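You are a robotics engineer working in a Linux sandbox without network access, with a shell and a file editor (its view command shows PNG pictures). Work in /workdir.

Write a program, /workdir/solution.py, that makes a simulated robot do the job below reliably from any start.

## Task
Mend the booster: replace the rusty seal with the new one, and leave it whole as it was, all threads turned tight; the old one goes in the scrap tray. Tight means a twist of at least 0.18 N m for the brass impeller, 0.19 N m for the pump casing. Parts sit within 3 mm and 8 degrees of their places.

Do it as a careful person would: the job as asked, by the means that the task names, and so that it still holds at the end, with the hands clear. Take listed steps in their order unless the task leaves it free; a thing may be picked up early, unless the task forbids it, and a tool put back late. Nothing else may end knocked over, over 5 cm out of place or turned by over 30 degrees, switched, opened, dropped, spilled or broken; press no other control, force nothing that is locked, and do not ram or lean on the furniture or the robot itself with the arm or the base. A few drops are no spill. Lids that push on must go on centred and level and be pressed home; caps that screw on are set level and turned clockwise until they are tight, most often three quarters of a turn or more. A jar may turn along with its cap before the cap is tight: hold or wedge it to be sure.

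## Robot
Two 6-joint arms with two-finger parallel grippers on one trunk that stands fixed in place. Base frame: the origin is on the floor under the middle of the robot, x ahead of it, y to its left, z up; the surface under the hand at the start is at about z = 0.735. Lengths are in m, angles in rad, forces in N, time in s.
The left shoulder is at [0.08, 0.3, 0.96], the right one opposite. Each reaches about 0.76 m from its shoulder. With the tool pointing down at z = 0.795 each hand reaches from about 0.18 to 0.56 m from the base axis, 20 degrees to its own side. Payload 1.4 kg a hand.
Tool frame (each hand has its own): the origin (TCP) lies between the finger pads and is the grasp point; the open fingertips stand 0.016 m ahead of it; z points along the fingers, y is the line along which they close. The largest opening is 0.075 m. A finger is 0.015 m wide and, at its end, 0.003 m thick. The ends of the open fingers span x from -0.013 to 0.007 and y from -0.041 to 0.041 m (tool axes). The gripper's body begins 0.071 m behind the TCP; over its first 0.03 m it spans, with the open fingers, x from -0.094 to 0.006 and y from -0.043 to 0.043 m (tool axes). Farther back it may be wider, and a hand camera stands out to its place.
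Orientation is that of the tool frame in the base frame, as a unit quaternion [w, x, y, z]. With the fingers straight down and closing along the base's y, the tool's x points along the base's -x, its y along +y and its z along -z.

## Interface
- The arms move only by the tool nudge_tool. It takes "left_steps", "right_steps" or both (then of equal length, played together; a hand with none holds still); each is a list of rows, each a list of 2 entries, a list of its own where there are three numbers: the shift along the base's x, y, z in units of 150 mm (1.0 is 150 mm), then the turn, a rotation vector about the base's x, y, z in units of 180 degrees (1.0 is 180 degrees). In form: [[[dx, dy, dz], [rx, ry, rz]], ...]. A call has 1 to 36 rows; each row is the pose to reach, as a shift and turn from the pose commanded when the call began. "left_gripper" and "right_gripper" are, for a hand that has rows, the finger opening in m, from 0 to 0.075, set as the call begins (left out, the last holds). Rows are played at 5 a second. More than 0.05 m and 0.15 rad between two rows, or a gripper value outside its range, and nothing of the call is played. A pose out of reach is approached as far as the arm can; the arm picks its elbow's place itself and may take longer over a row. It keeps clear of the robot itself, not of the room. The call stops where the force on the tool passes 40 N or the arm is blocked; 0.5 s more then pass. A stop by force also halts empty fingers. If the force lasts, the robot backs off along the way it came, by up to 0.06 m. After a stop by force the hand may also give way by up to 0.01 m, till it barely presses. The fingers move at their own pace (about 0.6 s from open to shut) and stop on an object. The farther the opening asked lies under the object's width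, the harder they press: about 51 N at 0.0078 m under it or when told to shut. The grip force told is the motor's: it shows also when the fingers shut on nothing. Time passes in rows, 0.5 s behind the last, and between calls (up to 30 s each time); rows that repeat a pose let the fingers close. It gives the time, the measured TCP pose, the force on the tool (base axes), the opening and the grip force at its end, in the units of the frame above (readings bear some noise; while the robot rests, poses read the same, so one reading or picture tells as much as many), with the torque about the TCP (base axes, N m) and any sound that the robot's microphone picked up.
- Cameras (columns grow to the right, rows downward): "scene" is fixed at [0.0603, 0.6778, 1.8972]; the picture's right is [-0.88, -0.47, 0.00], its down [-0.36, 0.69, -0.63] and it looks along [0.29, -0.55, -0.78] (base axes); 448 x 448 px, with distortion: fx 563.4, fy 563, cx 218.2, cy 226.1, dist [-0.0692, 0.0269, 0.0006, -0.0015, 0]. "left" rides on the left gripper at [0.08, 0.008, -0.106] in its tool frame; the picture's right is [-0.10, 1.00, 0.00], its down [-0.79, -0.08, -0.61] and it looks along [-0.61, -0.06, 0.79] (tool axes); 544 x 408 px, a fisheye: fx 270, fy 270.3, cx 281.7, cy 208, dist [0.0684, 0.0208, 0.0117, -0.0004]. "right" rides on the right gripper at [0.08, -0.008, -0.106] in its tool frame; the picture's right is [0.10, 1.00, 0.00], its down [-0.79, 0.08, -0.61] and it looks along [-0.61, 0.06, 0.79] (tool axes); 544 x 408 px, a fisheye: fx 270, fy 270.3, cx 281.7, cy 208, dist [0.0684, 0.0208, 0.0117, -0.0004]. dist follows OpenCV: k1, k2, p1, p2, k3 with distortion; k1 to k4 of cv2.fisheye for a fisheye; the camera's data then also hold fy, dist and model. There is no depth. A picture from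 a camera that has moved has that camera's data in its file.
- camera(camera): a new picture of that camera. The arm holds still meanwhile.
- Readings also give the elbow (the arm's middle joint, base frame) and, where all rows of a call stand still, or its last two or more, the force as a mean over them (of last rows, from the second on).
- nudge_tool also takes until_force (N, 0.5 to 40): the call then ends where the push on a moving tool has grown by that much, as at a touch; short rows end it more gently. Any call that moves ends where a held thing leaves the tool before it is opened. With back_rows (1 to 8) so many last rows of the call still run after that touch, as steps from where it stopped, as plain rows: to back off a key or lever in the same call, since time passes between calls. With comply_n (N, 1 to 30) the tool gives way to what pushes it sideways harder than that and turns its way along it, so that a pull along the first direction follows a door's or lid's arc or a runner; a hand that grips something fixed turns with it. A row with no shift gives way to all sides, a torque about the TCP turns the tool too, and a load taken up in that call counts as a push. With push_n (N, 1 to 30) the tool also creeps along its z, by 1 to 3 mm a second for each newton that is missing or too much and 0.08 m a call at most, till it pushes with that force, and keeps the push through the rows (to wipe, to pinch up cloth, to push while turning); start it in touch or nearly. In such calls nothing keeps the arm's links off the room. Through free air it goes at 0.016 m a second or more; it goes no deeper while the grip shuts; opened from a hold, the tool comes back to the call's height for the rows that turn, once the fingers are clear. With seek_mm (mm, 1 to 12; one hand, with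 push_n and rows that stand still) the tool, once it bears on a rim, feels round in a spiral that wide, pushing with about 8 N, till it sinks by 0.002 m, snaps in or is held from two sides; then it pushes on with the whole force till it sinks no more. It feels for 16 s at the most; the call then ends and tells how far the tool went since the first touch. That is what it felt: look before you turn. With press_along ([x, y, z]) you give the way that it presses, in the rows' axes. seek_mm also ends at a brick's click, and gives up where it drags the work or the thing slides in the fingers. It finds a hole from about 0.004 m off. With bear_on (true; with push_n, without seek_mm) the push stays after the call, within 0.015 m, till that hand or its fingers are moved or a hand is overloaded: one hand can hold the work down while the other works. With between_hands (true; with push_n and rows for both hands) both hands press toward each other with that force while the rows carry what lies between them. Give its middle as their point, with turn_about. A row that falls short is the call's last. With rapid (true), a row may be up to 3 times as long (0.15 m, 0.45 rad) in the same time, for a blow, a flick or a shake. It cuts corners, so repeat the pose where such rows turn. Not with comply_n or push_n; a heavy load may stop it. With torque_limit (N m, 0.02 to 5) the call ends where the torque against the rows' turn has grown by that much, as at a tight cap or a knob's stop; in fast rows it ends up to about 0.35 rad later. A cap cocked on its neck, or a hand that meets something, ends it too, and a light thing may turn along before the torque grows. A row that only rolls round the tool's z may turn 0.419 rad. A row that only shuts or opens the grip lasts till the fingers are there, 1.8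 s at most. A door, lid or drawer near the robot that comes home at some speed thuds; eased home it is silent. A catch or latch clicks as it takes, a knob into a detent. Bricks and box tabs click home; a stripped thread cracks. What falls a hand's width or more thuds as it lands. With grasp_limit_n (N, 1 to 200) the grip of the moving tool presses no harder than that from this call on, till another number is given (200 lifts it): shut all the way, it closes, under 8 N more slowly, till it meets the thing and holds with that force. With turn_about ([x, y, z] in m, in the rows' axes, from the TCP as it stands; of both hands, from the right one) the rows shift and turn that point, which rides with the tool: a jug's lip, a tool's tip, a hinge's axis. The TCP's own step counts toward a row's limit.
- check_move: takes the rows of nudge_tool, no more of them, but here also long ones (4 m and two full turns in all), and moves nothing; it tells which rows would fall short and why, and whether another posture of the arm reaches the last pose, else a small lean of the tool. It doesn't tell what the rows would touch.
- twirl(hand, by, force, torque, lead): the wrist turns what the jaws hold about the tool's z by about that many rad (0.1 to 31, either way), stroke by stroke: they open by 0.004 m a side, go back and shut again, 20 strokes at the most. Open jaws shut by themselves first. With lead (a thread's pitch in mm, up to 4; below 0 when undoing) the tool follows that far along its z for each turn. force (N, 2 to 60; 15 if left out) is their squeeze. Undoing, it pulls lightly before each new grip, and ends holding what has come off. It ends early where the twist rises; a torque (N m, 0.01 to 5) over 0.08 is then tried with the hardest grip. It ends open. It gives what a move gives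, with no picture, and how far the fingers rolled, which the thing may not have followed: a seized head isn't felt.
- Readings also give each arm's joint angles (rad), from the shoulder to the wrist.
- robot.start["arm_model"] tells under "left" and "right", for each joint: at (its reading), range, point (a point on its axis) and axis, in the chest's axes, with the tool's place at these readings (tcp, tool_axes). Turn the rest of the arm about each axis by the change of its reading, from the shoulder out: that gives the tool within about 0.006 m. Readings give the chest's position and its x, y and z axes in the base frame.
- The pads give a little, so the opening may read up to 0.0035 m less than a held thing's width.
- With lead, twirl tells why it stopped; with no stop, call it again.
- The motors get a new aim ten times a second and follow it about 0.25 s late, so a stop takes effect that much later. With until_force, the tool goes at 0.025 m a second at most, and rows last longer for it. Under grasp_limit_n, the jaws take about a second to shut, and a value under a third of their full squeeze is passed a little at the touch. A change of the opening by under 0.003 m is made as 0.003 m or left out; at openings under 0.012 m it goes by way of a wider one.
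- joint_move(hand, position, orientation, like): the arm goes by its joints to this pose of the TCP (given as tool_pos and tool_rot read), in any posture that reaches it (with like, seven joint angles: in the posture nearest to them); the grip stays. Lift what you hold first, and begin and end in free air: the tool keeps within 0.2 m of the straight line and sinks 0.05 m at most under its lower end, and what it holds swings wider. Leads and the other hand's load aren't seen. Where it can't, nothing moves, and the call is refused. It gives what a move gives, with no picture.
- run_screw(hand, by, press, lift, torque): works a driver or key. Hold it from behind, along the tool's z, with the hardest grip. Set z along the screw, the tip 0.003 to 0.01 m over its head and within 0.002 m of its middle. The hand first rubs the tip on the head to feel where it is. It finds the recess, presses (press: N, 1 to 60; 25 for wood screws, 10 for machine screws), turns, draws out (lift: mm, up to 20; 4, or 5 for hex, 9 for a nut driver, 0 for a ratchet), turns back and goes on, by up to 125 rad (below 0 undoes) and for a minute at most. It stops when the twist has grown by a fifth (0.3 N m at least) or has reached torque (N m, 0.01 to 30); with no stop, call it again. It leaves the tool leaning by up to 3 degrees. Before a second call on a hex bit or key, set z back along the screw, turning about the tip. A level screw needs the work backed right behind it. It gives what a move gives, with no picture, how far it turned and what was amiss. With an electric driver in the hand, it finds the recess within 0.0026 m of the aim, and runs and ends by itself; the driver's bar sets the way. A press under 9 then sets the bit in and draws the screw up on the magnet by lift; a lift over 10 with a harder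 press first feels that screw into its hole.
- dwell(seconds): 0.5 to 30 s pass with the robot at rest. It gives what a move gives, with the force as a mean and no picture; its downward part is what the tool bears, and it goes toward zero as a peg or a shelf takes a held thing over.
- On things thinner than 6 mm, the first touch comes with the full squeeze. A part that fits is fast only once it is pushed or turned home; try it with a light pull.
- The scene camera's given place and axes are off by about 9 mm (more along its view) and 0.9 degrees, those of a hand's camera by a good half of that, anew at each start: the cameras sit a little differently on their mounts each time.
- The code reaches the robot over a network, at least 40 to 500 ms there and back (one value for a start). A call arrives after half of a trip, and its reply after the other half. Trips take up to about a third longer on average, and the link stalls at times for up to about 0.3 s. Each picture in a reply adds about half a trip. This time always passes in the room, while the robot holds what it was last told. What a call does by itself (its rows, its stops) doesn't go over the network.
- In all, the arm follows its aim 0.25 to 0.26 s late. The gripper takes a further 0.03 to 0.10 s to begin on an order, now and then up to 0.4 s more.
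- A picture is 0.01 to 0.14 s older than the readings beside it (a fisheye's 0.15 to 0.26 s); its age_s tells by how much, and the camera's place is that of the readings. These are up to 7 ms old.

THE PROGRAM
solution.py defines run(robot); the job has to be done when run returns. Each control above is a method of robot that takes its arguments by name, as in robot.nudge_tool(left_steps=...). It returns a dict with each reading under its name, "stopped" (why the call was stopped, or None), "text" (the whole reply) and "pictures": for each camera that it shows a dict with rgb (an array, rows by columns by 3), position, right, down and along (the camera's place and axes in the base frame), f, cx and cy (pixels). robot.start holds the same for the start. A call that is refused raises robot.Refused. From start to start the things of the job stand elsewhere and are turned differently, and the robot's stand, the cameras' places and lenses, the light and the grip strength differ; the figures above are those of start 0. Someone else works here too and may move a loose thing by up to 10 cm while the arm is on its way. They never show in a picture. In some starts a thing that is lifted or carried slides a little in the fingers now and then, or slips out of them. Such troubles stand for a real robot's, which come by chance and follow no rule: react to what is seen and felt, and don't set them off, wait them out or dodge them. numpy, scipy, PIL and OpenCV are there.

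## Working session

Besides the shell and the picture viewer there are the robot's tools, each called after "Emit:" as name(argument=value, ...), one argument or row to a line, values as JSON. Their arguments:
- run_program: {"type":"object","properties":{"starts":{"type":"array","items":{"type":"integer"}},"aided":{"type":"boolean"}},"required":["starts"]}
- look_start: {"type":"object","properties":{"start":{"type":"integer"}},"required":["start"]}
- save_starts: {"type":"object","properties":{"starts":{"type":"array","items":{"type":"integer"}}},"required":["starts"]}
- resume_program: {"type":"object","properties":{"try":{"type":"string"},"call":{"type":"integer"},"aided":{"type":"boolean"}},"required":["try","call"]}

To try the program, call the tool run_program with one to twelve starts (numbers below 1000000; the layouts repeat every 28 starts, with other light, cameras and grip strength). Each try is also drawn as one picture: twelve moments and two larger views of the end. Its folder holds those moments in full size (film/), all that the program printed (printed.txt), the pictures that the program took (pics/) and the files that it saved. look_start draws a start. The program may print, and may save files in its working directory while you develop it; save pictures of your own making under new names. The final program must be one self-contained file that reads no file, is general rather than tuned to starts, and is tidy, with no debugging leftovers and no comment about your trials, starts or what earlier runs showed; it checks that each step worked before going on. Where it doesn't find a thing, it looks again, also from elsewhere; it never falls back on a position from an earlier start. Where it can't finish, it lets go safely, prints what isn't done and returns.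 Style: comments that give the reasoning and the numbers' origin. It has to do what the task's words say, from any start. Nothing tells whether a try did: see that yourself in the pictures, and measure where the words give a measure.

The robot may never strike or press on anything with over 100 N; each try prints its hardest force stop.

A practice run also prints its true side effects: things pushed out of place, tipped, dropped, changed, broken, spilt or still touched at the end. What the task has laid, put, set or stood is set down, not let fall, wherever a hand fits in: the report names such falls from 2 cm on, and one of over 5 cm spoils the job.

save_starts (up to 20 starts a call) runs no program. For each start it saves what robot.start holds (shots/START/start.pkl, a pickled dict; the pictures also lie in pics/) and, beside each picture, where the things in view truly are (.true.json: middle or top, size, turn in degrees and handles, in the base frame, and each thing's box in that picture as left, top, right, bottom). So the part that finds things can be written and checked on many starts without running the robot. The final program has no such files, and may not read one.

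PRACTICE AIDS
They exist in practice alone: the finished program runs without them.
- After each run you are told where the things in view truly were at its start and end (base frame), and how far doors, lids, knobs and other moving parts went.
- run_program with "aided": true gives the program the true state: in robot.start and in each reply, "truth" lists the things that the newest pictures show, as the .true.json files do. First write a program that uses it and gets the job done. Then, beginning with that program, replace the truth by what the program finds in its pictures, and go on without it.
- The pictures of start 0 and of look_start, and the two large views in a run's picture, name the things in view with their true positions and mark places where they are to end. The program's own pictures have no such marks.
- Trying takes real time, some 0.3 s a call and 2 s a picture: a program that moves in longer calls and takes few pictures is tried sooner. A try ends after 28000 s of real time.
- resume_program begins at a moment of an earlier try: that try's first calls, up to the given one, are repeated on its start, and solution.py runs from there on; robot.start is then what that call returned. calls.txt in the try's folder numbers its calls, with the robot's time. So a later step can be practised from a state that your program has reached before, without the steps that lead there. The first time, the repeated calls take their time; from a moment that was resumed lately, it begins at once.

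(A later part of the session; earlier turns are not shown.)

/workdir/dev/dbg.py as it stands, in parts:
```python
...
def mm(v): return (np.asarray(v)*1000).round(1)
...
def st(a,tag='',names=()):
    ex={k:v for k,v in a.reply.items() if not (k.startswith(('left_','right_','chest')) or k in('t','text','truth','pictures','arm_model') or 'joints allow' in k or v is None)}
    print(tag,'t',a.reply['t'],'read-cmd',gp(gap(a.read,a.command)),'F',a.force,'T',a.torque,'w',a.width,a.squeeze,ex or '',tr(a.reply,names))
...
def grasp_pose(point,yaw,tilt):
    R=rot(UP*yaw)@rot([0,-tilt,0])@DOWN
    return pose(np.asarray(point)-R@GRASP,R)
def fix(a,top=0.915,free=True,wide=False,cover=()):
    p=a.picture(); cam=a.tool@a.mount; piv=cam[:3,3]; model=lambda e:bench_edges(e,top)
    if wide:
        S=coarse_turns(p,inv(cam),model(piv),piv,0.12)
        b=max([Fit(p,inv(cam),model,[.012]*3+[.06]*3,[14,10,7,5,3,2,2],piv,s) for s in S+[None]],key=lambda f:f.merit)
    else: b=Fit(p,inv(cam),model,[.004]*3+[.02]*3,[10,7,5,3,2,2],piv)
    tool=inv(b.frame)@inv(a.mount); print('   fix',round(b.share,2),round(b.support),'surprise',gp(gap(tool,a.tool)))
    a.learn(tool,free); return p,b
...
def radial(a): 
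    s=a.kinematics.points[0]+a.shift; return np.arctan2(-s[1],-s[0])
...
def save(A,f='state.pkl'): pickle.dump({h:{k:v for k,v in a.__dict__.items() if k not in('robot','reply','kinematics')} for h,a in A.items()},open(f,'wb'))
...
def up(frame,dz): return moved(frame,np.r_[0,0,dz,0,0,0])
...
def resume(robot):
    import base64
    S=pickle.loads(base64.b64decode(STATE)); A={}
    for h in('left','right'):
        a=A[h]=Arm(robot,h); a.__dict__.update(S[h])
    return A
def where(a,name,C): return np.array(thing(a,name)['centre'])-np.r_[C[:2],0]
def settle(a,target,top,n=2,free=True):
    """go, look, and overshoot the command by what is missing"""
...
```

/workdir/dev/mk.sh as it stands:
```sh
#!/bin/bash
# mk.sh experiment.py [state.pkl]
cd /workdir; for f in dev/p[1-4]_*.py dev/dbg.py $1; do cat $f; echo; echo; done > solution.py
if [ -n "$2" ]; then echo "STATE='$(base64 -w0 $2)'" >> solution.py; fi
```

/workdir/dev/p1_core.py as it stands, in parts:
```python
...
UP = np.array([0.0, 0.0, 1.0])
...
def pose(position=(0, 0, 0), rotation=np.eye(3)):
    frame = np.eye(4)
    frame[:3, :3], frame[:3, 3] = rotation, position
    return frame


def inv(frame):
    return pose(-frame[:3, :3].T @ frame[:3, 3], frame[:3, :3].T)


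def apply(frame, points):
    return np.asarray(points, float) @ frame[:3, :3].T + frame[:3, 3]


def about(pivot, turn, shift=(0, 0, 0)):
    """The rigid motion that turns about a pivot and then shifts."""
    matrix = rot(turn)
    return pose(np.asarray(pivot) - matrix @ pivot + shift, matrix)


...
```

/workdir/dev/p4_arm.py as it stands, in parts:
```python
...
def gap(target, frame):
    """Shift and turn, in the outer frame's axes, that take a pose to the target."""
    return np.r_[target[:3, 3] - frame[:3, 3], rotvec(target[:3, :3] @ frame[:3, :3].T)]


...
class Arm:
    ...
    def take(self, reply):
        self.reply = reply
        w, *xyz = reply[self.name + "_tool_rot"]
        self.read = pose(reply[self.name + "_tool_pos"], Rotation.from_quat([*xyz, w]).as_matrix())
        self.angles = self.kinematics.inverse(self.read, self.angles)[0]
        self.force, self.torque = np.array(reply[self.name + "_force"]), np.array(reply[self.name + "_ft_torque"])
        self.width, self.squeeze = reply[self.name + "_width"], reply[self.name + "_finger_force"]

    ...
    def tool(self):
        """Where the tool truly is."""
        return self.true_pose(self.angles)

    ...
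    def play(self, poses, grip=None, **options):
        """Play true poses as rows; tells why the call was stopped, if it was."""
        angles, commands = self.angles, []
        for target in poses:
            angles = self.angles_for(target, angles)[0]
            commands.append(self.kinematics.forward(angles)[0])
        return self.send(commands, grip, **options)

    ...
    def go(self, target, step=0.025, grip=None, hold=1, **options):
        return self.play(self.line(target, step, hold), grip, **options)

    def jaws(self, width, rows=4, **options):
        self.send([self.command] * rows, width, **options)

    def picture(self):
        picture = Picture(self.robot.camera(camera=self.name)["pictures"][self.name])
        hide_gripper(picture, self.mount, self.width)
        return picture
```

```bash
cd /workdir; grep -v '  fix' runs/011_start0/printed.txt | sed -e "s/{'stopped': \(.\{90\}\).*}/\1/" | cut -c1-300; tail -3 runs/011_start0/calls.txt
```

```text
off t 463.4 read-cmd [ 0.8  0.5 -7.2] [-0.1 -0.  -0.1] F [ 0.1  0.4 -0.1] T [-0.02 -0.06  0.  ] w 0.04 0.1  new seal [0.432, 0.0, 0.849] y118.0 t0
   settled [ 0.2 -2.5  1.3] [-0.4 -0.2 -0.2]
   settled [ 1.3 -1.2  0.7] [-0.2 -0.1  0.1]
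down t 475.2 read-cmd [ 2.   0.5 -1.2] [-0.3 -0.9 -0.1] F [-1.5  1.   0.2] T [ 0.   -0.05  0.  ] w 0.065 0.2  brass impeller [0.411, 0.12, 0.754] y-115.0 t0
shut t 477.6 read-cmd [ 1.9  0.7 -1. ] [-0.1 -0.6 -0.1] F [ 0.4 -0.1  0.3] T [0.   0.02 0.01] w 0.0498 30.4  brass impeller [0.411, 0.12, 0.754] y-115.0 t0
hold [-1.8 -1.6 14.2]
lift t 479.4 read-cmd [-2.5  3.4 -7.9] [ 0.5  0.5 -0. ] F [-0.5  0.3 -2.2] T [ 0.01 -0.03  0.04] w 0.0498 30.5  brass impeller [0.406, 0.123, 0.776] y-115.0 t1
lift t 481.4 read-cmd [-0.9  2.  -8. ] [ 0.5  0.5 -0.1] F [-1.2  0.2 -2.2] T [ 0.01 -0.03  0.  ] w 0.0498 30.3  brass impeller [0.407, 0.12, 0.886] y-115.0 t1
over t 483.6 read-cmd [-0.8  0.9 -3.7] [ 0.2  0.1 -0.2] F [-3.9  4.6 -2. ] T [-0.01  0.03 -0.05] w 0.0498 30.8  brass impeller [0.433, 0.001, 0.888] y-85.0 t0
hold [-0.8 -1.  13.6]
   settled [ 0.7  1.2 -0.6] [0.2 0.  0.1]
over t 487.2 read-cmd [-1.1  0.7 -9.4] [ 0.5  0.5 -0.3] F [ 1.  -1.   0.2] T [0.   0.02 0.  ] w 0.0498 30.8  brass impeller [0.431, 0.0, 0.883] y-85.0 t0
down t 489.0 read-cmd [0. 0. 0.] [0. 0. 0.] F [0.2 0.4 0.4] T [ 0.03 -0.01  0.05] w 0.0498 30.2 "stopped in row 4 (left hand): the force on the tool changed by as much as was asked; the  brass impeller [0.432, 0.0, 0.881] y-85.0 t1
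turn t 491.6 read-cmd [-1.  -1.5  2.7] [ 0.3 -0.3  0. ] F [ 2.8 -4.1  1.6] T [0.07 0.05 0.08] w 0.0498 30.8  brass impeller [0.432, 0.0, 0.87] y-145.0 t0 | booster pump body [0.439, 0.0, 0.808] y-90.0 t0
turn t 494.3 read-cmd [-1.   0.4  3.3] [ 0.3 -0.3 -0.3] F [ 1.1 -1.6  0. ] T [-0.12 -0.36  0.04] w 0.0498 30.7  brass impeller [0.432, 0.0, 0.869] y155.0 t0 | booster pump body [0.439, 0.0, 0.808] y-90.0 t0
open t 496.1 read-cmd [ 0.  -0.4  2.2] [ 0.4 -0.3 -0.1] F [-2.7  0.3 -0.4] T [ 0.05 -0.02 -0.02] w 0.065 0.0  brass impeller [0.432, 0.0, 0.869] y155.0 t0
turn t 505.3 read-cmd [ 0.2 -1.5  2.8] [-0.4 -0.1  0.6] F [-1.1  1.3  0.3] T [-0.14  0.04  0.07] w 0.0498 31.4  brass impeller [0.432, 0.0, 0.869] y96.0 t0 | booster pump body [0.439, 0.0, 0.808] y-90.0 t0
turn t 507.9 read-cmd [-1.4 -0.6  3.1] [-0.1  0.2  0.8] F [-1.4 -0.5  1.6] T [0.19 0.37 0.09] w 0.0498 30.9  brass impeller [0.432, 0.0, 0.869] y36.0 t0 | booster pump body [0.439, 0.0, 0.808] y-90.0 t0
open t 509.6 read-cmd [-1.2 -0.6  3. ] [-0.2  0.1  0.7] F [-1.9  0.4 -1. ] T [0.02 0.   0.09] w 0.065 0.1  brass impeller [0.432, 0.0, 0.869] y36.0 t0
turn t 518.7 read-cmd [-0.1  0.   1.8] [-0.1  0.   0.5] F [-2.5  1.7 -0.5] T [-0.11  0.16  0.11] w 0.0498 30.8  brass impeller [0.432, 0.0, 0.869] y-24.0 t0 | booster pump body [0.439, 0.0, 0.808] y-90.0 t0
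turn t 521.4 read-cmd [-1.7 -0.6  1.9] [ 0.3  0.2 -0. ] F [-8.6  3.7  0. ] T [-0.27 -0.71  0.07] w 0.0498 30.8  brass impeller [0.432, 0.0, 0.868] y-84.0 t0 | booster pump body [0.439, 0.0, 0.808] y-90.0 t0
open t 523.1 read-cmd [-0.7 -0.8  2.5] [-0.1  0.2 -0. ] F [-1.3  0.4  0.3] T [0.03 0.03 0.01] w 0.065 0.0  brass impeller [0.432, 0.0, 0.868] y-84.0 t0
turn t 532.2 read-cmd [ 0.2 -1.3  2.3] [-0.4  0.1  0.5] F [ 1.3 -0.1  2.2] T [-0.06  0.27  0.09] w 0.0498 29.9  brass impeller [0.432, 0.0, 0.868] y-144.0 t0 | booster pump body [0.439, 0.0, 0.808] y-90.0 t0
turn t 534.9 read-cmd [-1.7 -1.5  2.8] [-0.   0.4  0.2] F [-7.4  4.1 -0.2] T [-0.2  -0.39  0.05] w 0.0498 29.8  brass impeller [0.432, 0.0, 0.868] y156.0 t0 | booster pump body [0.439, 0.0, 0.808] y-90.0 t0
open t 536.6 read-cmd [-1.5 -0.6  2.9] [-0.   0.4  0. ] F [-1.2  1.3  0. ] T [ 0.01  0.02 -0.01] w 0.065 0.2  brass impeller [0.432, 0.0, 0.868] y155.0 t0
turn t 545.7 read-cmd [-0.5 -0.8  2.5] [-0.3  0.3  0.5] F [-1.2 -0.1  0.1] T [-0.05  0.29  0.06] w 0.0498 30.8  brass impeller [0.432, 0.0, 0.868] y96.0 t0 | booster pump body [0.439, 0.0, 0.808] y-90.0 t0
turn t 548.2 read-cmd [-1.4  0.2  3.1] [-0.4  0.4  0.8] F [-4.2  2.7  0.4] T [-0.03  0.26  0.05] w 0.0498 31.0  brass impeller [0.432, 0.0, 0.868] y36.0 t0 | booster pump body [0.439, 0.0, 0.808] y-90.0 t0
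open t 550.0 read-cmd [-0.1 -0.9  3.5] [-0.4  0.2  0.7] F [-2.3  0.7 -0.4] T [-0.03 -0.01  0.04] w 0.0647 0.1  brass impeller [0.432, 0.0, 0.868] y36.0 t0
turn t 559.3 read-cmd [ 0.6 -0.5  1.8] [-0.5 -0.1  0.5] F [-2.6  1.5 -0.8] T [-0.14  0.18  0.07] w 0.0498 29.8  brass impeller [0.432, 0.0, 0.867] y-24.0 t0 | booster pump body [0.439, 0.0, 0.808] y-90.0 t0
turn t 562.0 read-cmd [-1.4 -1.2  2. ] [0.2 0.3 0.3] F [-9.2  3.4  0.2] T [-0.23 -0.57  0.04] w 0.0498 29.9  brass impeller [0.432, 0.0, 0.867] y-84.0 t0 | booster pump body [0.439, 0.0, 0.808] y-90.0 t0
open t 563.7 read-cmd [-0.2 -1.1  2.6] [0.  0.3 0.1] F [-0.5  0.6 -0.8] T [-0.02  0.03  0.01] w 0.065 0.1  brass impeller [0.432, 0.0, 0.867] y-84.0 t0
turn t 573.0 read-cmd [-0.2 -2.   1.8] [-0.2  0.2  0.6] F [ 4.9 -4.6  1.1] T [-0.07  0.36  0.05] w 0.0498 30.5  brass impeller [0.432, 0.0, 0.867] y-144.0 t0 | booster pump body [0.439, 0.0, 0.808] y-90.0 t0
turn t 575.5 read-cmd [-2.  -1.5  1.3] [-0.1  0.4  0.3] F [-8.1  4.2  1.1] T [-0.19 -0.41  0.06] w 0.0498 30.3  brass impeller [0.432, 0.0, 0.867] y156.0 t0 | booster pump body [0.439, 0.0, 0.808] y-90.0 t0
open t 577.3 read-cmd [-1.2 -1.   2. ] [-0.3  0.4  0.2] F [-1.6  1.7 -2.1] T [0.   0.   0.02] w 0.065 0.1  brass impeller [0.432, 0.0, 0.867] y155.0 t0
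turn t 586.5 read-cmd [0.5 0.5 1.9] [-0.4  0.1  0.6] F [-2.6  1.6  0.4] T [-0.04  0.15  0.07] w 0.0498 29.6  brass impeller [0.432, 0.0, 0.867] y96.0 t0 | booster pump body [0.439, 0.0, 0.808] y-90.0 t0
turn t 589.0 read-cmd [-2.  -1.5  2.5] [0.1 0.3 0.5] F [-7.9  4.3  0. ] T [-0.21 -0.29  0.04] w 0.0498 30.0  brass impeller [0.432, 0.0, 0.866] y36.0 t0 | booster pump body [0.439, 0.0, 0.808] y-90.0 t0
open t 590.8 read-cmd [-0.4 -0.7  2.6] [ 0.1  0.3 -0. ] F [-0.9  0.2 -0.2] T [0.03 0.03 0.01] w 0.0647 0.0  brass impeller [0.432, 0.0, 0.866] y35.0 t0
turn t 599.9 read-cmd [ 0.5 -0.3  2.4] [-0.3  0.1  0.5] F [0.5 0.3 0.2] T [-0.06  0.15  0.05] w 0.0496 29.6  brass impeller [0.432, 0.0, 0.866] y-25.0 t0 | booster pump body [0.439, 0.0, 0.808] y-90.0 t0
turn t 602.5 read-cmd [-1.2 -0.2  2.8] [-0.1  0.3  0.4] F [-5.6  4.  -0.3] T [-0.01  0.01  0.12] w 0.0496 30.7  brass impeller [0.432, 0.0, 0.866] y-84.0 t0 | booster pump body [0.439, 0.0, 0.808] y-90.0 t0
open t 604.3 read-cmd [-0.9 -0.3  3.2] [-0.2  0.1  0.1] F [-2.2  0.6 -0.2] T [ 0.   -0.02  0.03] w 0.0647 0.1  brass impeller [0.432, 0.0, 0.866] y-85.0 t0
turn t 612.3 read-cmd [0. 0. 0.] [0. 0. 0.] F [-1.4  0.8  0.7] T [ 0.29  0.02 -0.13] w 0.0496 29.2 'stopped in row 4 (left hand): the torque grew by the amount asked; the commanded pose is  brass impeller [0.432, 0.0, 0.866] y-100.0 t0 | booster pump body [0.439, 0.0, 0.808] y-90.0 t0
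425 610.9 s nudge_tool
426 612.3 s nudge_tool
427 612.4 s camera
```

```bash
cd /workdir; ls runs runs/011_start0; tail -c 600 dev/dbg.py; cat > /tmp/e6.py <<'EOF'
def run(robot):
    A=resume(robot); T=np.radians(22); D=np.radians; C=[0.432,0]
    a=A['left']; N=('imp','body')
    base=a.aim
    for k in range(0,30):
        t=about([0,0,0],UP*D(-1.5*k))@base
        a.play([t]*4); a.picture(); 
        r=robot.camera(camera='left'); 
        lever=a.tool[:3,3]*[1,1,0]
        print(k,'yawlag %.1f'%np.degrees(gap(a.read,a.command)[5]),'F',a.force,'T',a.torque,'axis T %.2f'%(a.torque+np.cross(lever,a.force))[2],a.width,a.squeeze,[(t['name'][:6],t['yaw'],t['centre']) for t in r['truth'] if 'centre' in t and ('imp' in t['name'] or 'body' in t['name'])],[ (k,v) for k,v in a.reply.items() if 'sound' in k or 'hear' in k or 'microph' in k])
        if k in(0,29): print(a.reply['text'][:1500])
        if 'crack' in a.reply['text']: print(a.reply['text'][:1500]); break
EOF
sed -i 's/ a.picture(); $//' /tmp/e6.py; dev/mk.sh /tmp/e6.py runs/011_start0/state2.pkl
```

```text
runs:
003_start0
004_start0
005_start0
006_start0
007_start0
008_start0
009_start0
010_start0
011_start0

runs/011_start0:
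calls.txt
film
film.png
pics
printed.txt
solution.py
state.pkl
state2.pkl
e64
    S=pickle.loads(base64.b64decode(STATE)); A={}
    for h in('left','right'):
        a=A[h]=Arm(robot,h); a.__dict__.update(S[h])
    return A
def where(a,name,C): return np.array(thing(a,name)['centre'])-np.r_[C[:2],0]
def settle(a,target,top,n=2,free=True):
    """go, look, and overshoot the command by what is missing"""
    a.go(target,0.01); fix(a,top,free)
    for k in range(n):
        miss=gap(target,a.tool)
        if np.linalg.norm(miss[:2])<0.0007 and abs(miss[2])<0.002: break
        a.go(moved(a.aim,miss),0.01); fix(a,top,free)
    print('   settled',gp(gap(target,a.tool)))
```

Emit:
resume_program(
  try="011_start0",
  call=427,
  aided=true,
)

```text
start 0: the program ran to its end; ended at 659 s after 60 calls; force stops 0; side effects: bp impeller is still touched; picture: runs/012_start0/film.png
truly, at the start (base frame, m): new seal middle [0.398, 0.193, 0.757], turned 146.0 degrees; pump casing middle [0.432, 0.0, 0.876], turned -90.0 degrees; scrap tray top [0.502, -0.255, 0.751], turned -90.0 degrees; scrap tray middle [0.502, -0.255, 0.759], turned -90.0 degrees; booster pump body middle [0.439, 0.0, 0.808], turned -90.0 degrees; seal repair kit board middle [0.432, 0.0, 0.757], turned -90.0 degrees; seal repair leaflet middle [0.744, -0.038, 0.868], turned -91.0 degrees
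truly, at the end (base frame, m): new seal middle [0.432, 0.0, 0.849], turned 118.0 degrees; white diffuser middle [0.503, 0.169, 0.771], turned -71.0 degrees; brass impeller middle [0.432, 0.0, 0.866], turned -119.0 degrees; pump casing middle [0.499, 0.299, 0.783], turned -31.0 degrees; rusty seal middle [0.503, -0.254, 0.761], turned -126.0 degrees; scrap tray top [0.502, -0.255, 0.751], turned -90.0 degrees; booster pump body middle [0.439, 0.0, 0.808], turned -90.0 degrees; seal repair kit board middle [0.432, 0.0, 0.757], turned -90.0 degrees; scrap tray middle [0.502, -0.255, 0.759], turned -90.0 degrees; seal repair leaflet middle [0.744, -0.038, 0.868], turned -91.0 degrees
)] []
20 yawlag 6.3 F [-0.7 -0.8 -0.4] T [0.02 0.1  0.81] axis T 0.81 0.0504 33.8 [('brass ', -118.0, [0.432, 0.0, 0.866]), ('booste', -90.0, [0.439, 0.0, 0.808])] []
21 yawlag 5.7 F [ 1.1 -2.6  0.1] T [ 0.14 -0.02  0.72] axis T 0.72 0.0507 30.6 [('brass ', -118.0, [0.432, 0.0, 0.866]), ('booste', -90.0, [0.439, 0.0, 0.808])] []
22 yawlag 5.5 F [ 1.5 -2.4 -0.1] T [0.12 0.05 0.65] axis T 0.65 0.0507 31.2 [('brass ', -119.0, [0.432, 0.0, 0.866]), ('booste', -90.0, [0.439, 0.0, 0.808])] []
23 yawlag 5.2 F [ 0.  -2.1  0.2] T [ 0.19 -0.01  0.68] axis T 0.68 0.051 32.5 [('brass ', -119.0, [0.432, 0.0, 0.866]), ('booste', -90.0, [0.439, 0.0, 0.808])] []
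24 yawlag 4.8 F [ 2.2 -3.4  0.7] T [ 0.17 -0.02  0.61] axis T 0.60 0.051 32.9 [('brass ', -119.0, [0.432, 0.0, 0.866]), ('booste', -90.0, [0.439, 0.0, 0.808])] []
25 yawlag 4.9 F [-1.2 -1.2 -0.1] T [ 0.13 -0.04  0.59] axis T 0.59 0.051 33.4 [('brass ', -119.0, [0.432, 0.0, 0.866]), ('booste', -90.0, [0.439, 0.0, 0.808])] []
26 yawlag 2.3 F [-0.5 -1.1  0.1] T [ 0.08 -0.07  0.22] axis T 0.22 0.0504 30.3 [('brass ', -119.0, [0.432, 0.0, 0.866]), ('booste', -90.0, [0.439, 0.0, 0.808])] []
27 yawlag 2.4 F [ 1.9 -3.1  0.4] T [0.04 0.   0.17] axis T 0.16 0.0501 28.2 [('brass ', -119.0, [0.432, 0.0, 0.866]), ('booste', -90.0, [0.439, 0.0, 0.808])] []
28 yawlag 2.4 F [ 1.3 -2.6 -0.5] T [ 0.2  -0.12  0.24] axis T 0.23 0.0498 26.3 [('brass ', -119.0, [0.432, 0.0, 0.866]), ('booste', -90.0, [0.439, 0.0, 0.808])] []
29 yawlag 2.9 F [ 0.2 -1.3  0. ] T [ 0.08 -0.08  0.33] axis T 0.32 0.0498 26.0 [('brass ', -119.0, [0.432, 0.0, 0.866]), ('booste', -90.0, [0.439, 0.0, 0.808])] []
t: 659.1
left_tool_pos: [0.4416, 0.0047, 0.8781]
left_tool_rot: [0.168, 0.332, 0.927, -0.049]
left_force: [0.2, -1.3, 0.0]
left_mean force: [-0.73, -0.79, -0.05]
left_ft_torque: [0.08, -0.08, 0.33]
left_width: 0.0498
left_finger_force: 26.0
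left_joint angles: [0.665, 0.712, 0.0, 1.264, 0.817, 1.583, -0.026]
left_elbow: [0.211, 0.1809, 1.1599]
right_tool_pos: [0.3777, -0.3276, 0.9253]
right_tool_rot: [0.194, 0.013, 0.981, 0.009]
right_force: [0.2, 0.4, -0.3]
right_mean force: [-0.02, 0.16, 0.34]
right_ft_torque: [0.0, 0.0, -0.01]
right_width: 0.0445
right_finger_force: 0.1
right_joint angles: [-0.105, 0.014, 0.0, 2.035, 0.705, 1.518, -0.068]
right_elbow: [0.0839, -0.302, 1.2238]
left joints allow a turn about the tool's z of: [1.92, -2.094]
chest position: [0.0001, 0.0, 0.9599]
chest axes: [[1.0, 0.0, -0.0001], [0.0, 1.0, 0.0001], [0.0001, -0.0001, 1.0]]
```

```bash
cd /workdir; cut -c1-260 $(ls -d runs/* | tail -1)/printed.txt
```

```text
0 yawlag -0.1 F [-0.6  0.9  0.4] T [ 0.14  0.03 -0.09] axis T -0.09 0.0496 29.4 [('brass ', -100.0, [0.432, 0.0, 0.866]), ('booste', -90.0, [0.439, 0.0, 0.808])] []
t: 613.9
left_tool_pos: [0.4325, 0.0088, 0.8796]
left_tool_rot: [0.173, -0.004, 0.984, 0.034]
left_force: [-0.6, 0.9, 0.4]
left_mean force: [-1.24, 0.94, 0.15]
left_ft_torque: [0.14, 0.03, -0.09]
left_width: 0.0496
left_finger_force: 29.4
left_joint angles: [0.703, 0.757, 0.0, 1.169, 0.99, 1.847, 0.681]
left_elbow: [0.214, 0.1698, 1.1519]
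right_tool_pos: [0.3777, -0.3276, 0.9253]
right_tool_rot: [0.194, 0.013, 0.981, 0.009]
right_force: [1.0, -0.6, 0.3]
right_mean force: [0.02, 0.37, -0.2]
right_ft_torque: [0.0, 0.02, -0.02]
right_width: 0.0445
right_finger_force: 0.2
right_joint angles: [-0.105, 0.014, 0.0, 2.035, 0.705, 1.518, -0.068]
right_elbow: [0.0839, -0.302, 1.2238]
left joints allow a turn about the tool's z of: [2.793, -1.222]
chest position: [0.0, 0.0, 0.9599]
chest axes: [[1.0, 0.0, 0.0], [0.0, 1.0, 0.0], [0.0, 0.0, 1.0]]
1 yawlag 1.3 F [ 0.5 -2.   1.2] T [0.2  0.09 0.06] axis T 0.07 0.0496 29.5 [('brass ', -100.0, [0.432, 0.0, 0.866]), ('booste', -90.0, [0.439, 0.0, 0.808])] []
2 yawlag 2.4 F [ 2.3 -2.5  1.4] T [0.18 0.04 0.21] axis T 0.22 0.0496 29.6 [('brass ', -101.0, [0.432, 0.0, 0.866]), ('booste', -90.0, [0.439, 0.0, 0.808])] []
3 yawlag 2.7 F [ 1.  -2.3  0.2] T [ 0.02 -0.03  0.26] axis T 0.27 0.0496 29.0 [('brass ', -102.0, [0.432, 0.0, 0.866]), ('booste', -90.0, [0.439, 0.0, 0.808])] []
4 yawlag 3.0 F [ 1.3 -0.3  1.6] T [-0.06 -0.09  0.28] axis T 0.28 0.0496 29.6 [('brass ', -103.0, [0.432, 0.0, 0.866]), ('booste', -90.0, [0.439, 0.0, 0.808])] []
5 yawlag 3.1 F [ 0.4 -1.4  1.2] T [-0.14 -0.11  0.3 ] axis T 0.30 0.0496 29.2 [('brass ', -104.0, [0.432, 0.0, 0.866]), ('booste', -90.0, [0.439, 0.0, 0.808])] []
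6 yawlag 3.1 F [-0.5 -0.7  0.8] T [-0.06 -0.11  0.33] axis T 0.33 0.0496 29.8 [('brass ', -106.0, [0.432, 0.0, 0.866]), ('booste', -90.0, [0.439, 0.0, 0.808])] []
7 yawlag 3.6 F [ 0.  -0.8  0.7] T [-0.13 -0.05  0.33] axis T 0.33 0.0496 29.7 [('brass ', -107.0, [0.432, 0.0, 0.866]), ('booste', -90.0, [0.439, 0.0, 0.808])] []
8 yawlag 3.6 F [ 0.7 -0.9  0.1] T [ 0.13 -0.03  0.45] axis T 0.45 0.0496 29.2 [('brass ', -108.0, [0.432, 0.0, 0.866]), ('booste', -90.0, [0.439, 0.0, 0.808])] []
9 yawlag 3.9 F [ 0.1 -1.6  0.6] T [ 0.06 -0.1   0.44] axis T 0.45 0.0496 29.9 [('brass ', -109.0, [0.432, 0.0, 0.866]), ('booste', -90.0, [0.439, 0.0, 0.808])] []
10 yawlag 4.1 F [ 0.1 -1.3  1.8] T [ 0.06 -0.07  0.49] axis T 0.49 0.0496 29.5 [('brass ', -111.0, [0.432, 0.0, 0.866]), ('booste', -90.0, [0.439, 0.0, 0.808])] []
11 yawlag 4.4 F [-0.2 -2.5  0.5] T [ 0.15 -0.02  0.58] axis T 0.59 0.0496 29.9 [('brass ', -112.0, [0.432, 0.0, 0.866]), ('booste', -90.0, [0.439, 0.0, 0.808])] []
12 yawlag 4.6 F [ 0.4 -2.3  1.9] T [ 0.15 -0.01  0.63] axis T 0.64 0.0496 29.6 [('brass ', -113.0, [0.432, 0.0, 0.866]), ('booste', -90.0, [0.439, 0.0, 0.808])] []
13 yawlag 5.3 F [-1.4  0.1  0. ] T [-0.06 -0.04  0.66] axis T 0.66 0.0496 30.0 [('brass ', -114.0, [0.432, 0.0, 0.866]), ('booste', -90.0, [0.439, 0.0, 0.808])] []
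14 yawlag 5.3 F [-0.9 -0.6  0.3] T [ 0.   -0.04  0.68] axis T 0.68 0.0496 30.5 [('brass ', -115.0, [0.432, 0.0, 0.866]), ('booste', -90.0, [0.439, 0.0, 0.808])] []
15 yawlag 5.7 F [-1.5 -1.1  0.3] T [ 0.11 -0.07  0.77] axis T 0.78 0.0496 30.0 [('brass ', -116.0, [0.432, 0.0, 0.866]), ('booste', -90.0, [0.439, 0.0, 0.808])] []
16 yawlag 5.7 F [-0.9 -1.3  0. ] T [0.16 0.01 0.79] axis T 0.80 0.0498 31.4 [('brass ', -116.0, [0.432, 0.0, 0.866]), ('booste', -90.0, [0.439, 0.0, 0.808])] []
17 yawlag 6.0 F [-1.  -1.5  0. ] T [0.14 0.   0.8 ] axis T 0.81 0.0501 31.5 [('brass ', -116.0, [0.432, 0.0, 0.866]), ('booste', -90.0, [0.439, 0.0, 0.808])] []
18 yawlag 6.2 F [-1.1 -1.6 -0.3] T [0.08 0.03 0.84] axis T 0.85 0.0501 32.5 [('brass ', -117.0, [0.432, 0.0, 0.866]), ('booste', -90.0, [0.439, 0.0, 0.808])] []
19 yawlag 6.2 F [-1.2 -1.5  0.2] T [0.11 0.01 0.84] axis T 0.85 0.0501 32.4 [('brass ', -118.0, [0.432, 0.0, 0.866]), ('booste', -90.0, [0.439, 0.0, 0.808])] []
20 yawlag 6.3 F [-0.7 -0.8 -0.4] T [0.02 0.1  0.81] axis T 0.81 0.0504 33.8 [('brass ', -118.0, [0.432, 0.0, 0.866]), ('booste', -90.0, [0.439, 0.0, 0.808])] []
21 yawlag 5.7 F [ 1.1 -2.6  0.1] T [ 0.14 -0.02  0.72] axis T 0.72 0.0507 30.6 [('brass ', -118.0, [0.432, 0.0, 0.866]), ('booste', -90.0, [0.439, 0.0, 0.808])] []
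22 yawlag 5.5 F [ 1.5 -2.4 -0.1] T [0.12 0.05 0.65] axis T 0.65 0.0507 31.2 [('brass ', -119.0, [0.432, 0.0, 0.866]), ('booste', -90.0, [0.439, 0.0, 0.808])] []
23 yawlag 5.2 F [ 0.  -2.1  0.2] T [ 0.19 -0.01  0.68] axis T 0.68 0.051 32.5 [('brass ', -119.0, [0.432, 0.0, 0.866]), ('booste', -90.0, [0.439, 0.0, 0.808])] []
24 yawlag 4.8 F [ 2.2 -3.4  0.7] T [ 0.17 -0.02  0.61] axis T 0.60 0.051 32.9 [('brass ', -119.0, [0.432, 0.0, 0.866]), ('booste', -90.0, [0.439, 0.0, 0.808])] []
25 yawlag 4.9 F [-1.2 -1.2 -0.1] T [ 0.13 -0.04  0.59] axis T 0.59 0.051 33.4 [('brass ', -119.0, [0.432, 0.0, 0.866]), ('booste', -90.0, [0.439, 0.0, 0.808])] []
26 yawlag 2.3 F [-0.5 -1.1  0.1] T [ 0.08 -0.07  0.22] axis T 0.22 0.0504 30.3 [('brass ', -119.0, [0.432, 0.0, 0.866]), ('booste', -90.0, [0.439, 0.0, 0.808])] []
27 yawlag 2.4 F [ 1.9 -3.1  0.4] T [0.04 0.   0.17] axis T 0.16 0.0501 28.2 [('brass ', -119.0, [0.432, 0.0, 0.866]), ('booste', -90.0, [0.439, 0.0, 0.808])] []
28 yawlag 2.4 F [ 1.3 -2.6 -0.5] T [ 0.2  -0.12  0.24] axis T 0.23 0.0498 26.3 [('brass ', -119.0, [0.432, 0.0, 0.866]), ('booste', -90.0, [0.439, 0.0, 0.808])] []
29 yawlag 2.9 F [ 0.2 -1.3  0. ] T [ 0.08 -0.08  0.33] axis T 0.32 0.0498 26.0 [('brass ', -119.0, [0.432, 0.0, 0.866]), ('booste', -90.0, [0.439, 0.0, 0.808])] []
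t: 659.1
left_tool_pos: [0.4416, 0.0047, 0.8781]
left_tool_rot: [0.168, 0.332, 0.927, -0.049]
left_force: [0.2, -1.3, 0.0]
left_mean force: [-0.73, -0.79, -0.05]
left_ft_torque: [0.08, -0.08, 0.33]
left_width: 0.0498
left_finger_force: 26.0
left_joint angles: [0.665, 0.712, 0.0, 1.264, 0.817, 1.583, -0.026]
left_elbow: [0.211, 0.1809, 1.1599]
right_tool_pos: [0.3777, -0.3276, 0.9253]
right_tool_rot: [0.194, 0.013, 0.981, 0.009]
right_force: [0.2, 0.4, -0.3]
right_mean force: [-0.02, 0.16, 0.34]
right_ft_torque: [0.0, 0.0, -0.01]
right_width: 0.0445
right_finger_force: 0.1
right_joint angles: [-0.105, 0.014, 0.0, 2.035, 0.705, 1.518, -0.068]
right_elbow: [0.0839, -0.302, 1.2238]
left joints allow a turn about the tool's z of: [1.92, -2.094]
chest position: [0.0001, 0.0, 0.9599]
chest axes: [[1.0, 0.0, -0.0001], [0.0, 1.0, 0.0001], [0.0001, -0.0001, 1.0]]
```

```bash
cd /workdir; tail -2 runs/012_start0/calls.txt; cat > /tmp/e7.py <<'EOF'
def run(robot):
    A=resume(robot); T=np.radians(22); D=np.radians; C=[0.432,0]
    a=A['left']; y0=radial(a); a.take(robot.start); a.command=a.read
    a.jaws(0.07); a.go(up(a.aim,0.05),0.01); fix(a,0.88)
    N=('diff',); p=np.array([0.503-0.432,0.169,0])
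    a.go(grasp_pose(p+UP*0.91,D(-20),T),grip=0.075); fix(a,0.88)
    settle(a,grasp_pose(p+UP*0.815,D(-20),T),0.88)
    settle(a,grasp_pose(p+UP*0.782,D(-20),T),0.88); st(a,'down',N)
    a.jaws(0,6,grasp_limit_n=20); fix(a,0.88,False); st(a,'shut',N); print('hold',mm(apply(inv(a.tool),where(a,'diff',C))))
    a.go(up(a.aim,0.03),0.01); fix(a,0.88);  st(a,'lift',N)
    a.go(up(a.aim,0.12)); fix(a,0.88); st(a,'lift',N)
    y=y0
    a.go(grasp_pose([0,0,0.93],y,T)); fix(a,0.94); st(a,'over',N)
    hold=apply(inv(a.tool),where(a,'diff',C)); print('hold',mm(hold))
    def at(z,y): R=grasp_pose([0,0,0],y,T)[:3,:3]; return pose(UP*z-R@hold,R)
    settle(a,at(0.903,y),0.93); st(a,'over',N)
    for z in range(6):
        s=a.go(up(a.aim,-0.01),0.003); fix(a,0.92,False); st(a,'down',N)
        if gap(a.read,a.command)[2]>0.006: break
    a.jaws(0.075); a.go(up(a.aim,0.04),0.01); fix(a,0.89); st(a,'off',N)
    N=('casing',); p=np.array([0.499-0.432,0.299,0]); y=D(0)
    a.go(grasp_pose(p+UP*0.93,y,T),grip=0.065); fix(a,0.89)
    settle(a,grasp_pose(p+UP*0.84,y,T),0.89)
    settle(a,grasp_pose(p+UP*0.816,y,T),0.89); st(a,'down',N)
    a.jaws(0,6,grasp_limit_n=200); fix(a,0.89,False); st(a,'shut',N); print('hold',mm(apply(inv(a.tool),where(a,'casing',C))))
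    a.go(up(a.aim,0.03),0.01); fix(a,0.89);  st(a,'lift',N)
    a.go(up(a.aim,0.14)); fix(a,0.89); st(a,'lift',N)
    y=D(17)
    a.go(grasp_pose([0,0,0.98],y,T)); fix(a,0.99); st(a,'over',N)
    hold=apply(inv(a.tool),where(a,'casing',C)); print('hold',mm(hold))
    settle(a,at(0.93,y),0.97); st(a,'over',N)
    for z in range(8):
        s=a.go(up(a.aim,-0.01),0.003); fix(a,0.96,False); st(a,'down',N)
        if gap(a.read,a.command)[2]>0.006: break
    save(A)
    z=0.879
    for k in range(8):
        for j in range(2):
            s=a.play([at(z,y-D(60)*(j+i/9)) for i in range(1,10)],torque_limit=0.25); fix(a,0.92,False); a.rest*=0; st(a,'turn',N+('body',))
            if s: break
        if s: break
        z-=0.0008
        a.jaws(0.065); fix(a,0.92); st(a,'open',N)
        a.play([at(z+0.003,y-D(120)*(1-i/17)) for i in range(0,18)]); fix(a,0.92)
        a.jaws(0)
    save(A,'state2.pkl')
    base=a.aim
    for k in range(0,16):
        t=about([0,0,0],UP*D(-1.5*k))@base
        a.play([t]*4)
        r=robot.camera(camera='left'); 
        print(k,'yawlag %.1f'%np.degrees(gap(a.read,a.command)[5]),'F',a.force,'T',a.torque,a.width,a.squeeze,[(t['name'][:6],t['yaw'],t['centre']) for t in r['truth'] if 'centre' in t and ('casing' in t['name'] or 'body' in t['name'])])
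        if 'crack' in a.reply['text']: print(a.reply['text'][:1500]); break
EOF
dev/mk.sh /tmp/e7.py runs/011_start0/state2.pkl
```

```text
486 659.1 s nudge_tool
487 659.2 s camera
```

Emit:
resume_program(
  try="011_start0",
  call=426,
  aided=true,
)

```text
start 0: the program ran to its end; ended at 819 s after 180 calls; force stops 0; side effects: none; picture: runs/013_start0/film.png
truly, at the start (base frame, m): new seal middle [0.398, 0.193, 0.757], turned 146.0 degrees; pump casing middle [0.432, 0.0, 0.876], turned -90.0 degrees; scrap tray top [0.502, -0.255, 0.751], turned -90.0 degrees; scrap tray middle [0.502, -0.255, 0.759], turned -90.0 degrees; booster pump body middle [0.439, 0.0, 0.808], turned -90.0 degrees; seal repair kit board middle [0.432, 0.0, 0.757], turned -90.0 degrees; seal repair leaflet middle [0.744, -0.038, 0.868], turned -91.0 degrees
truly, at the end (base frame, m): white diffuser middle [0.432, 0.0, 0.863], turned -128.0 degrees; brass impeller middle [0.432, 0.0, 0.866], turned -100.0 degrees; pump casing middle [0.509, -0.163, 0.787], turned -147.0 degrees; rusty seal middle [0.503, -0.256, 0.761], turned -125.0 degrees; scrap tray top [0.502, -0.257, 0.751], turned -90.0 degrees; booster pump body middle [0.439, 0.0, 0.808], turned -90.0 degrees; seal repair kit board middle [0.432, 0.0, 0.757], turned -90.0 degrees; scrap tray middle [0.502, -0.257, 0.759], turned -90.0 degrees; seal repair leaflet middle [0.744, -0.038, 0.868], turned -91.0 degrees
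0.4] T [ 0.02 -0.01  0.05] w 0.065 0.0  pump casing [0.509, -0.163, 0.787] y-147.0 t137
   fix 0.87 150 surprise [-1.9 -1.3 -1.9] [ 0.1 -0.3 -0.2]
0 yawlag 0.1 F [-1.5  0.9 -1. ] T [ 0.    0.03 -0.01] 0.0 39.7 [('pump c', -147.0, [0.509, -0.163, 0.787]), ('booste', -90.0, [0.439, 0.0, 0.808])]
1 yawlag 0.3 F [ 0.7 -0.4 -0.7] T [0.02 0.01 0.04] 0.0 39.3 [('pump c', -147.0, [0.509, -0.163, 0.787]), ('booste', -90.0, [0.439, 0.0, 0.808])]
2 yawlag 0.5 F [ 1.1 -0.4 -0.3] T [0.02 0.01 0.05] 0.0 39.7 [('pump c', -147.0, [0.509, -0.163, 0.787]), ('booste', -90.0, [0.439, 0.0, 0.808])]
3 yawlag 0.6 F [ 4.8 -4.9  1.7] T [0.04 0.   0.04] 0.0 39.2 [('pump c', -147.0, [0.509, -0.163, 0.787]), ('booste', -90.0, [0.439, 0.0, 0.808])]
4 yawlag 0.5 F [ 0.4 -1.6  1.3] T [ 0.04 -0.01  0.03] 0.0 39.1 [('pump c', -147.0, [0.509, -0.163, 0.787]), ('booste', -90.0, [0.439, 0.0, 0.808])]
5 yawlag 0.2 F [ 0.7 -1.4  0.3] T [0.02 0.   0.02] 0.0 39.3 [('pump c', -147.0, [0.509, -0.163, 0.787]), ('booste', -90.0, [0.439, 0.0, 0.808])]
6 yawlag 0.4 F [ 2.3 -1.   0.6] T [0.03 0.   0.04] 0.0 38.9 [('pump c', -147.0, [0.509, -0.163, 0.787]), ('booste', -90.0, [0.439, 0.0, 0.808])]
7 yawlag 0.5 F [ 0.6  0.5 -0.7] T [ 0.01 -0.02 -0.01] 0.0 39.4 [('pump c', -147.0, [0.509, -0.163, 0.787]), ('booste', -90.0, [0.439, 0.0, 0.808])]
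8 yawlag 0.1 F [-1.   0.6 -1.5] T [-0.01 -0.01  0.  ] 0.0 39.8 [('pump c', -147.0, [0.509, -0.163, 0.787]), ('booste', -90.0, [0.439, 0.0, 0.808])]
9 yawlag 0.3 F [ 0.7 -1.1  0.5] T [0.04 0.   0.02] 0.0 38.9 [('pump c', -147.0, [0.509, -0.163, 0.787]), ('booste', -90.0, [0.439, 0.0, 0.808])]
10 yawlag 0.4 F [ 0.9 -0.7  0.3] T [ 0.   -0.02  0.03] 0.0 39.6 [('pump c', -147.0, [0.509, -0.163, 0.787]), ('booste', -90.0, [0.439, 0.0, 0.808])]
11 yawlag 0.3 F [ 1.3 -0.7  1.2] T [0.01 0.   0.02] 0.0 39.3 [('pump c', -147.0, [0.509, -0.163, 0.787]), ('booste', -90.0, [0.439, 0.0, 0.808])]
12 yawlag 0.4 F [ 0.7 -0.7  0.2] T [ 0.04 -0.02  0.03] 0.0 39.6 [('pump c', -147.0, [0.509, -0.163, 0.787]), ('booste', -90.0, [0.439, 0.0, 0.808])]
13 yawlag 0.3 F [-1.6  0.  -1.4] T [-0.01  0.01  0.03] 0.0 39.2 [('pump c', -147.0, [0.509, -0.163, 0.787]), ('booste', -90.0, [0.439, 0.0, 0.808])]
14 yawlag 0.5 F [-0.2 -0.8  0.7] T [ 0.01 -0.01  0.03] 0.0 39.3 [('pump c', -147.0, [0.509, -0.163, 0.787]), ('booste', -90.0, [0.439, 0.0, 0.808])]
15 yawlag 0.3 F [-0.1  0.5 -0.4] T [-0.01 -0.01  0.01] 0.0 39.3 [('pump c', -147.0, [0.509, -0.163, 0.787]), ('booste', -90.0, [0.439, 0.0, 0.808])]
```

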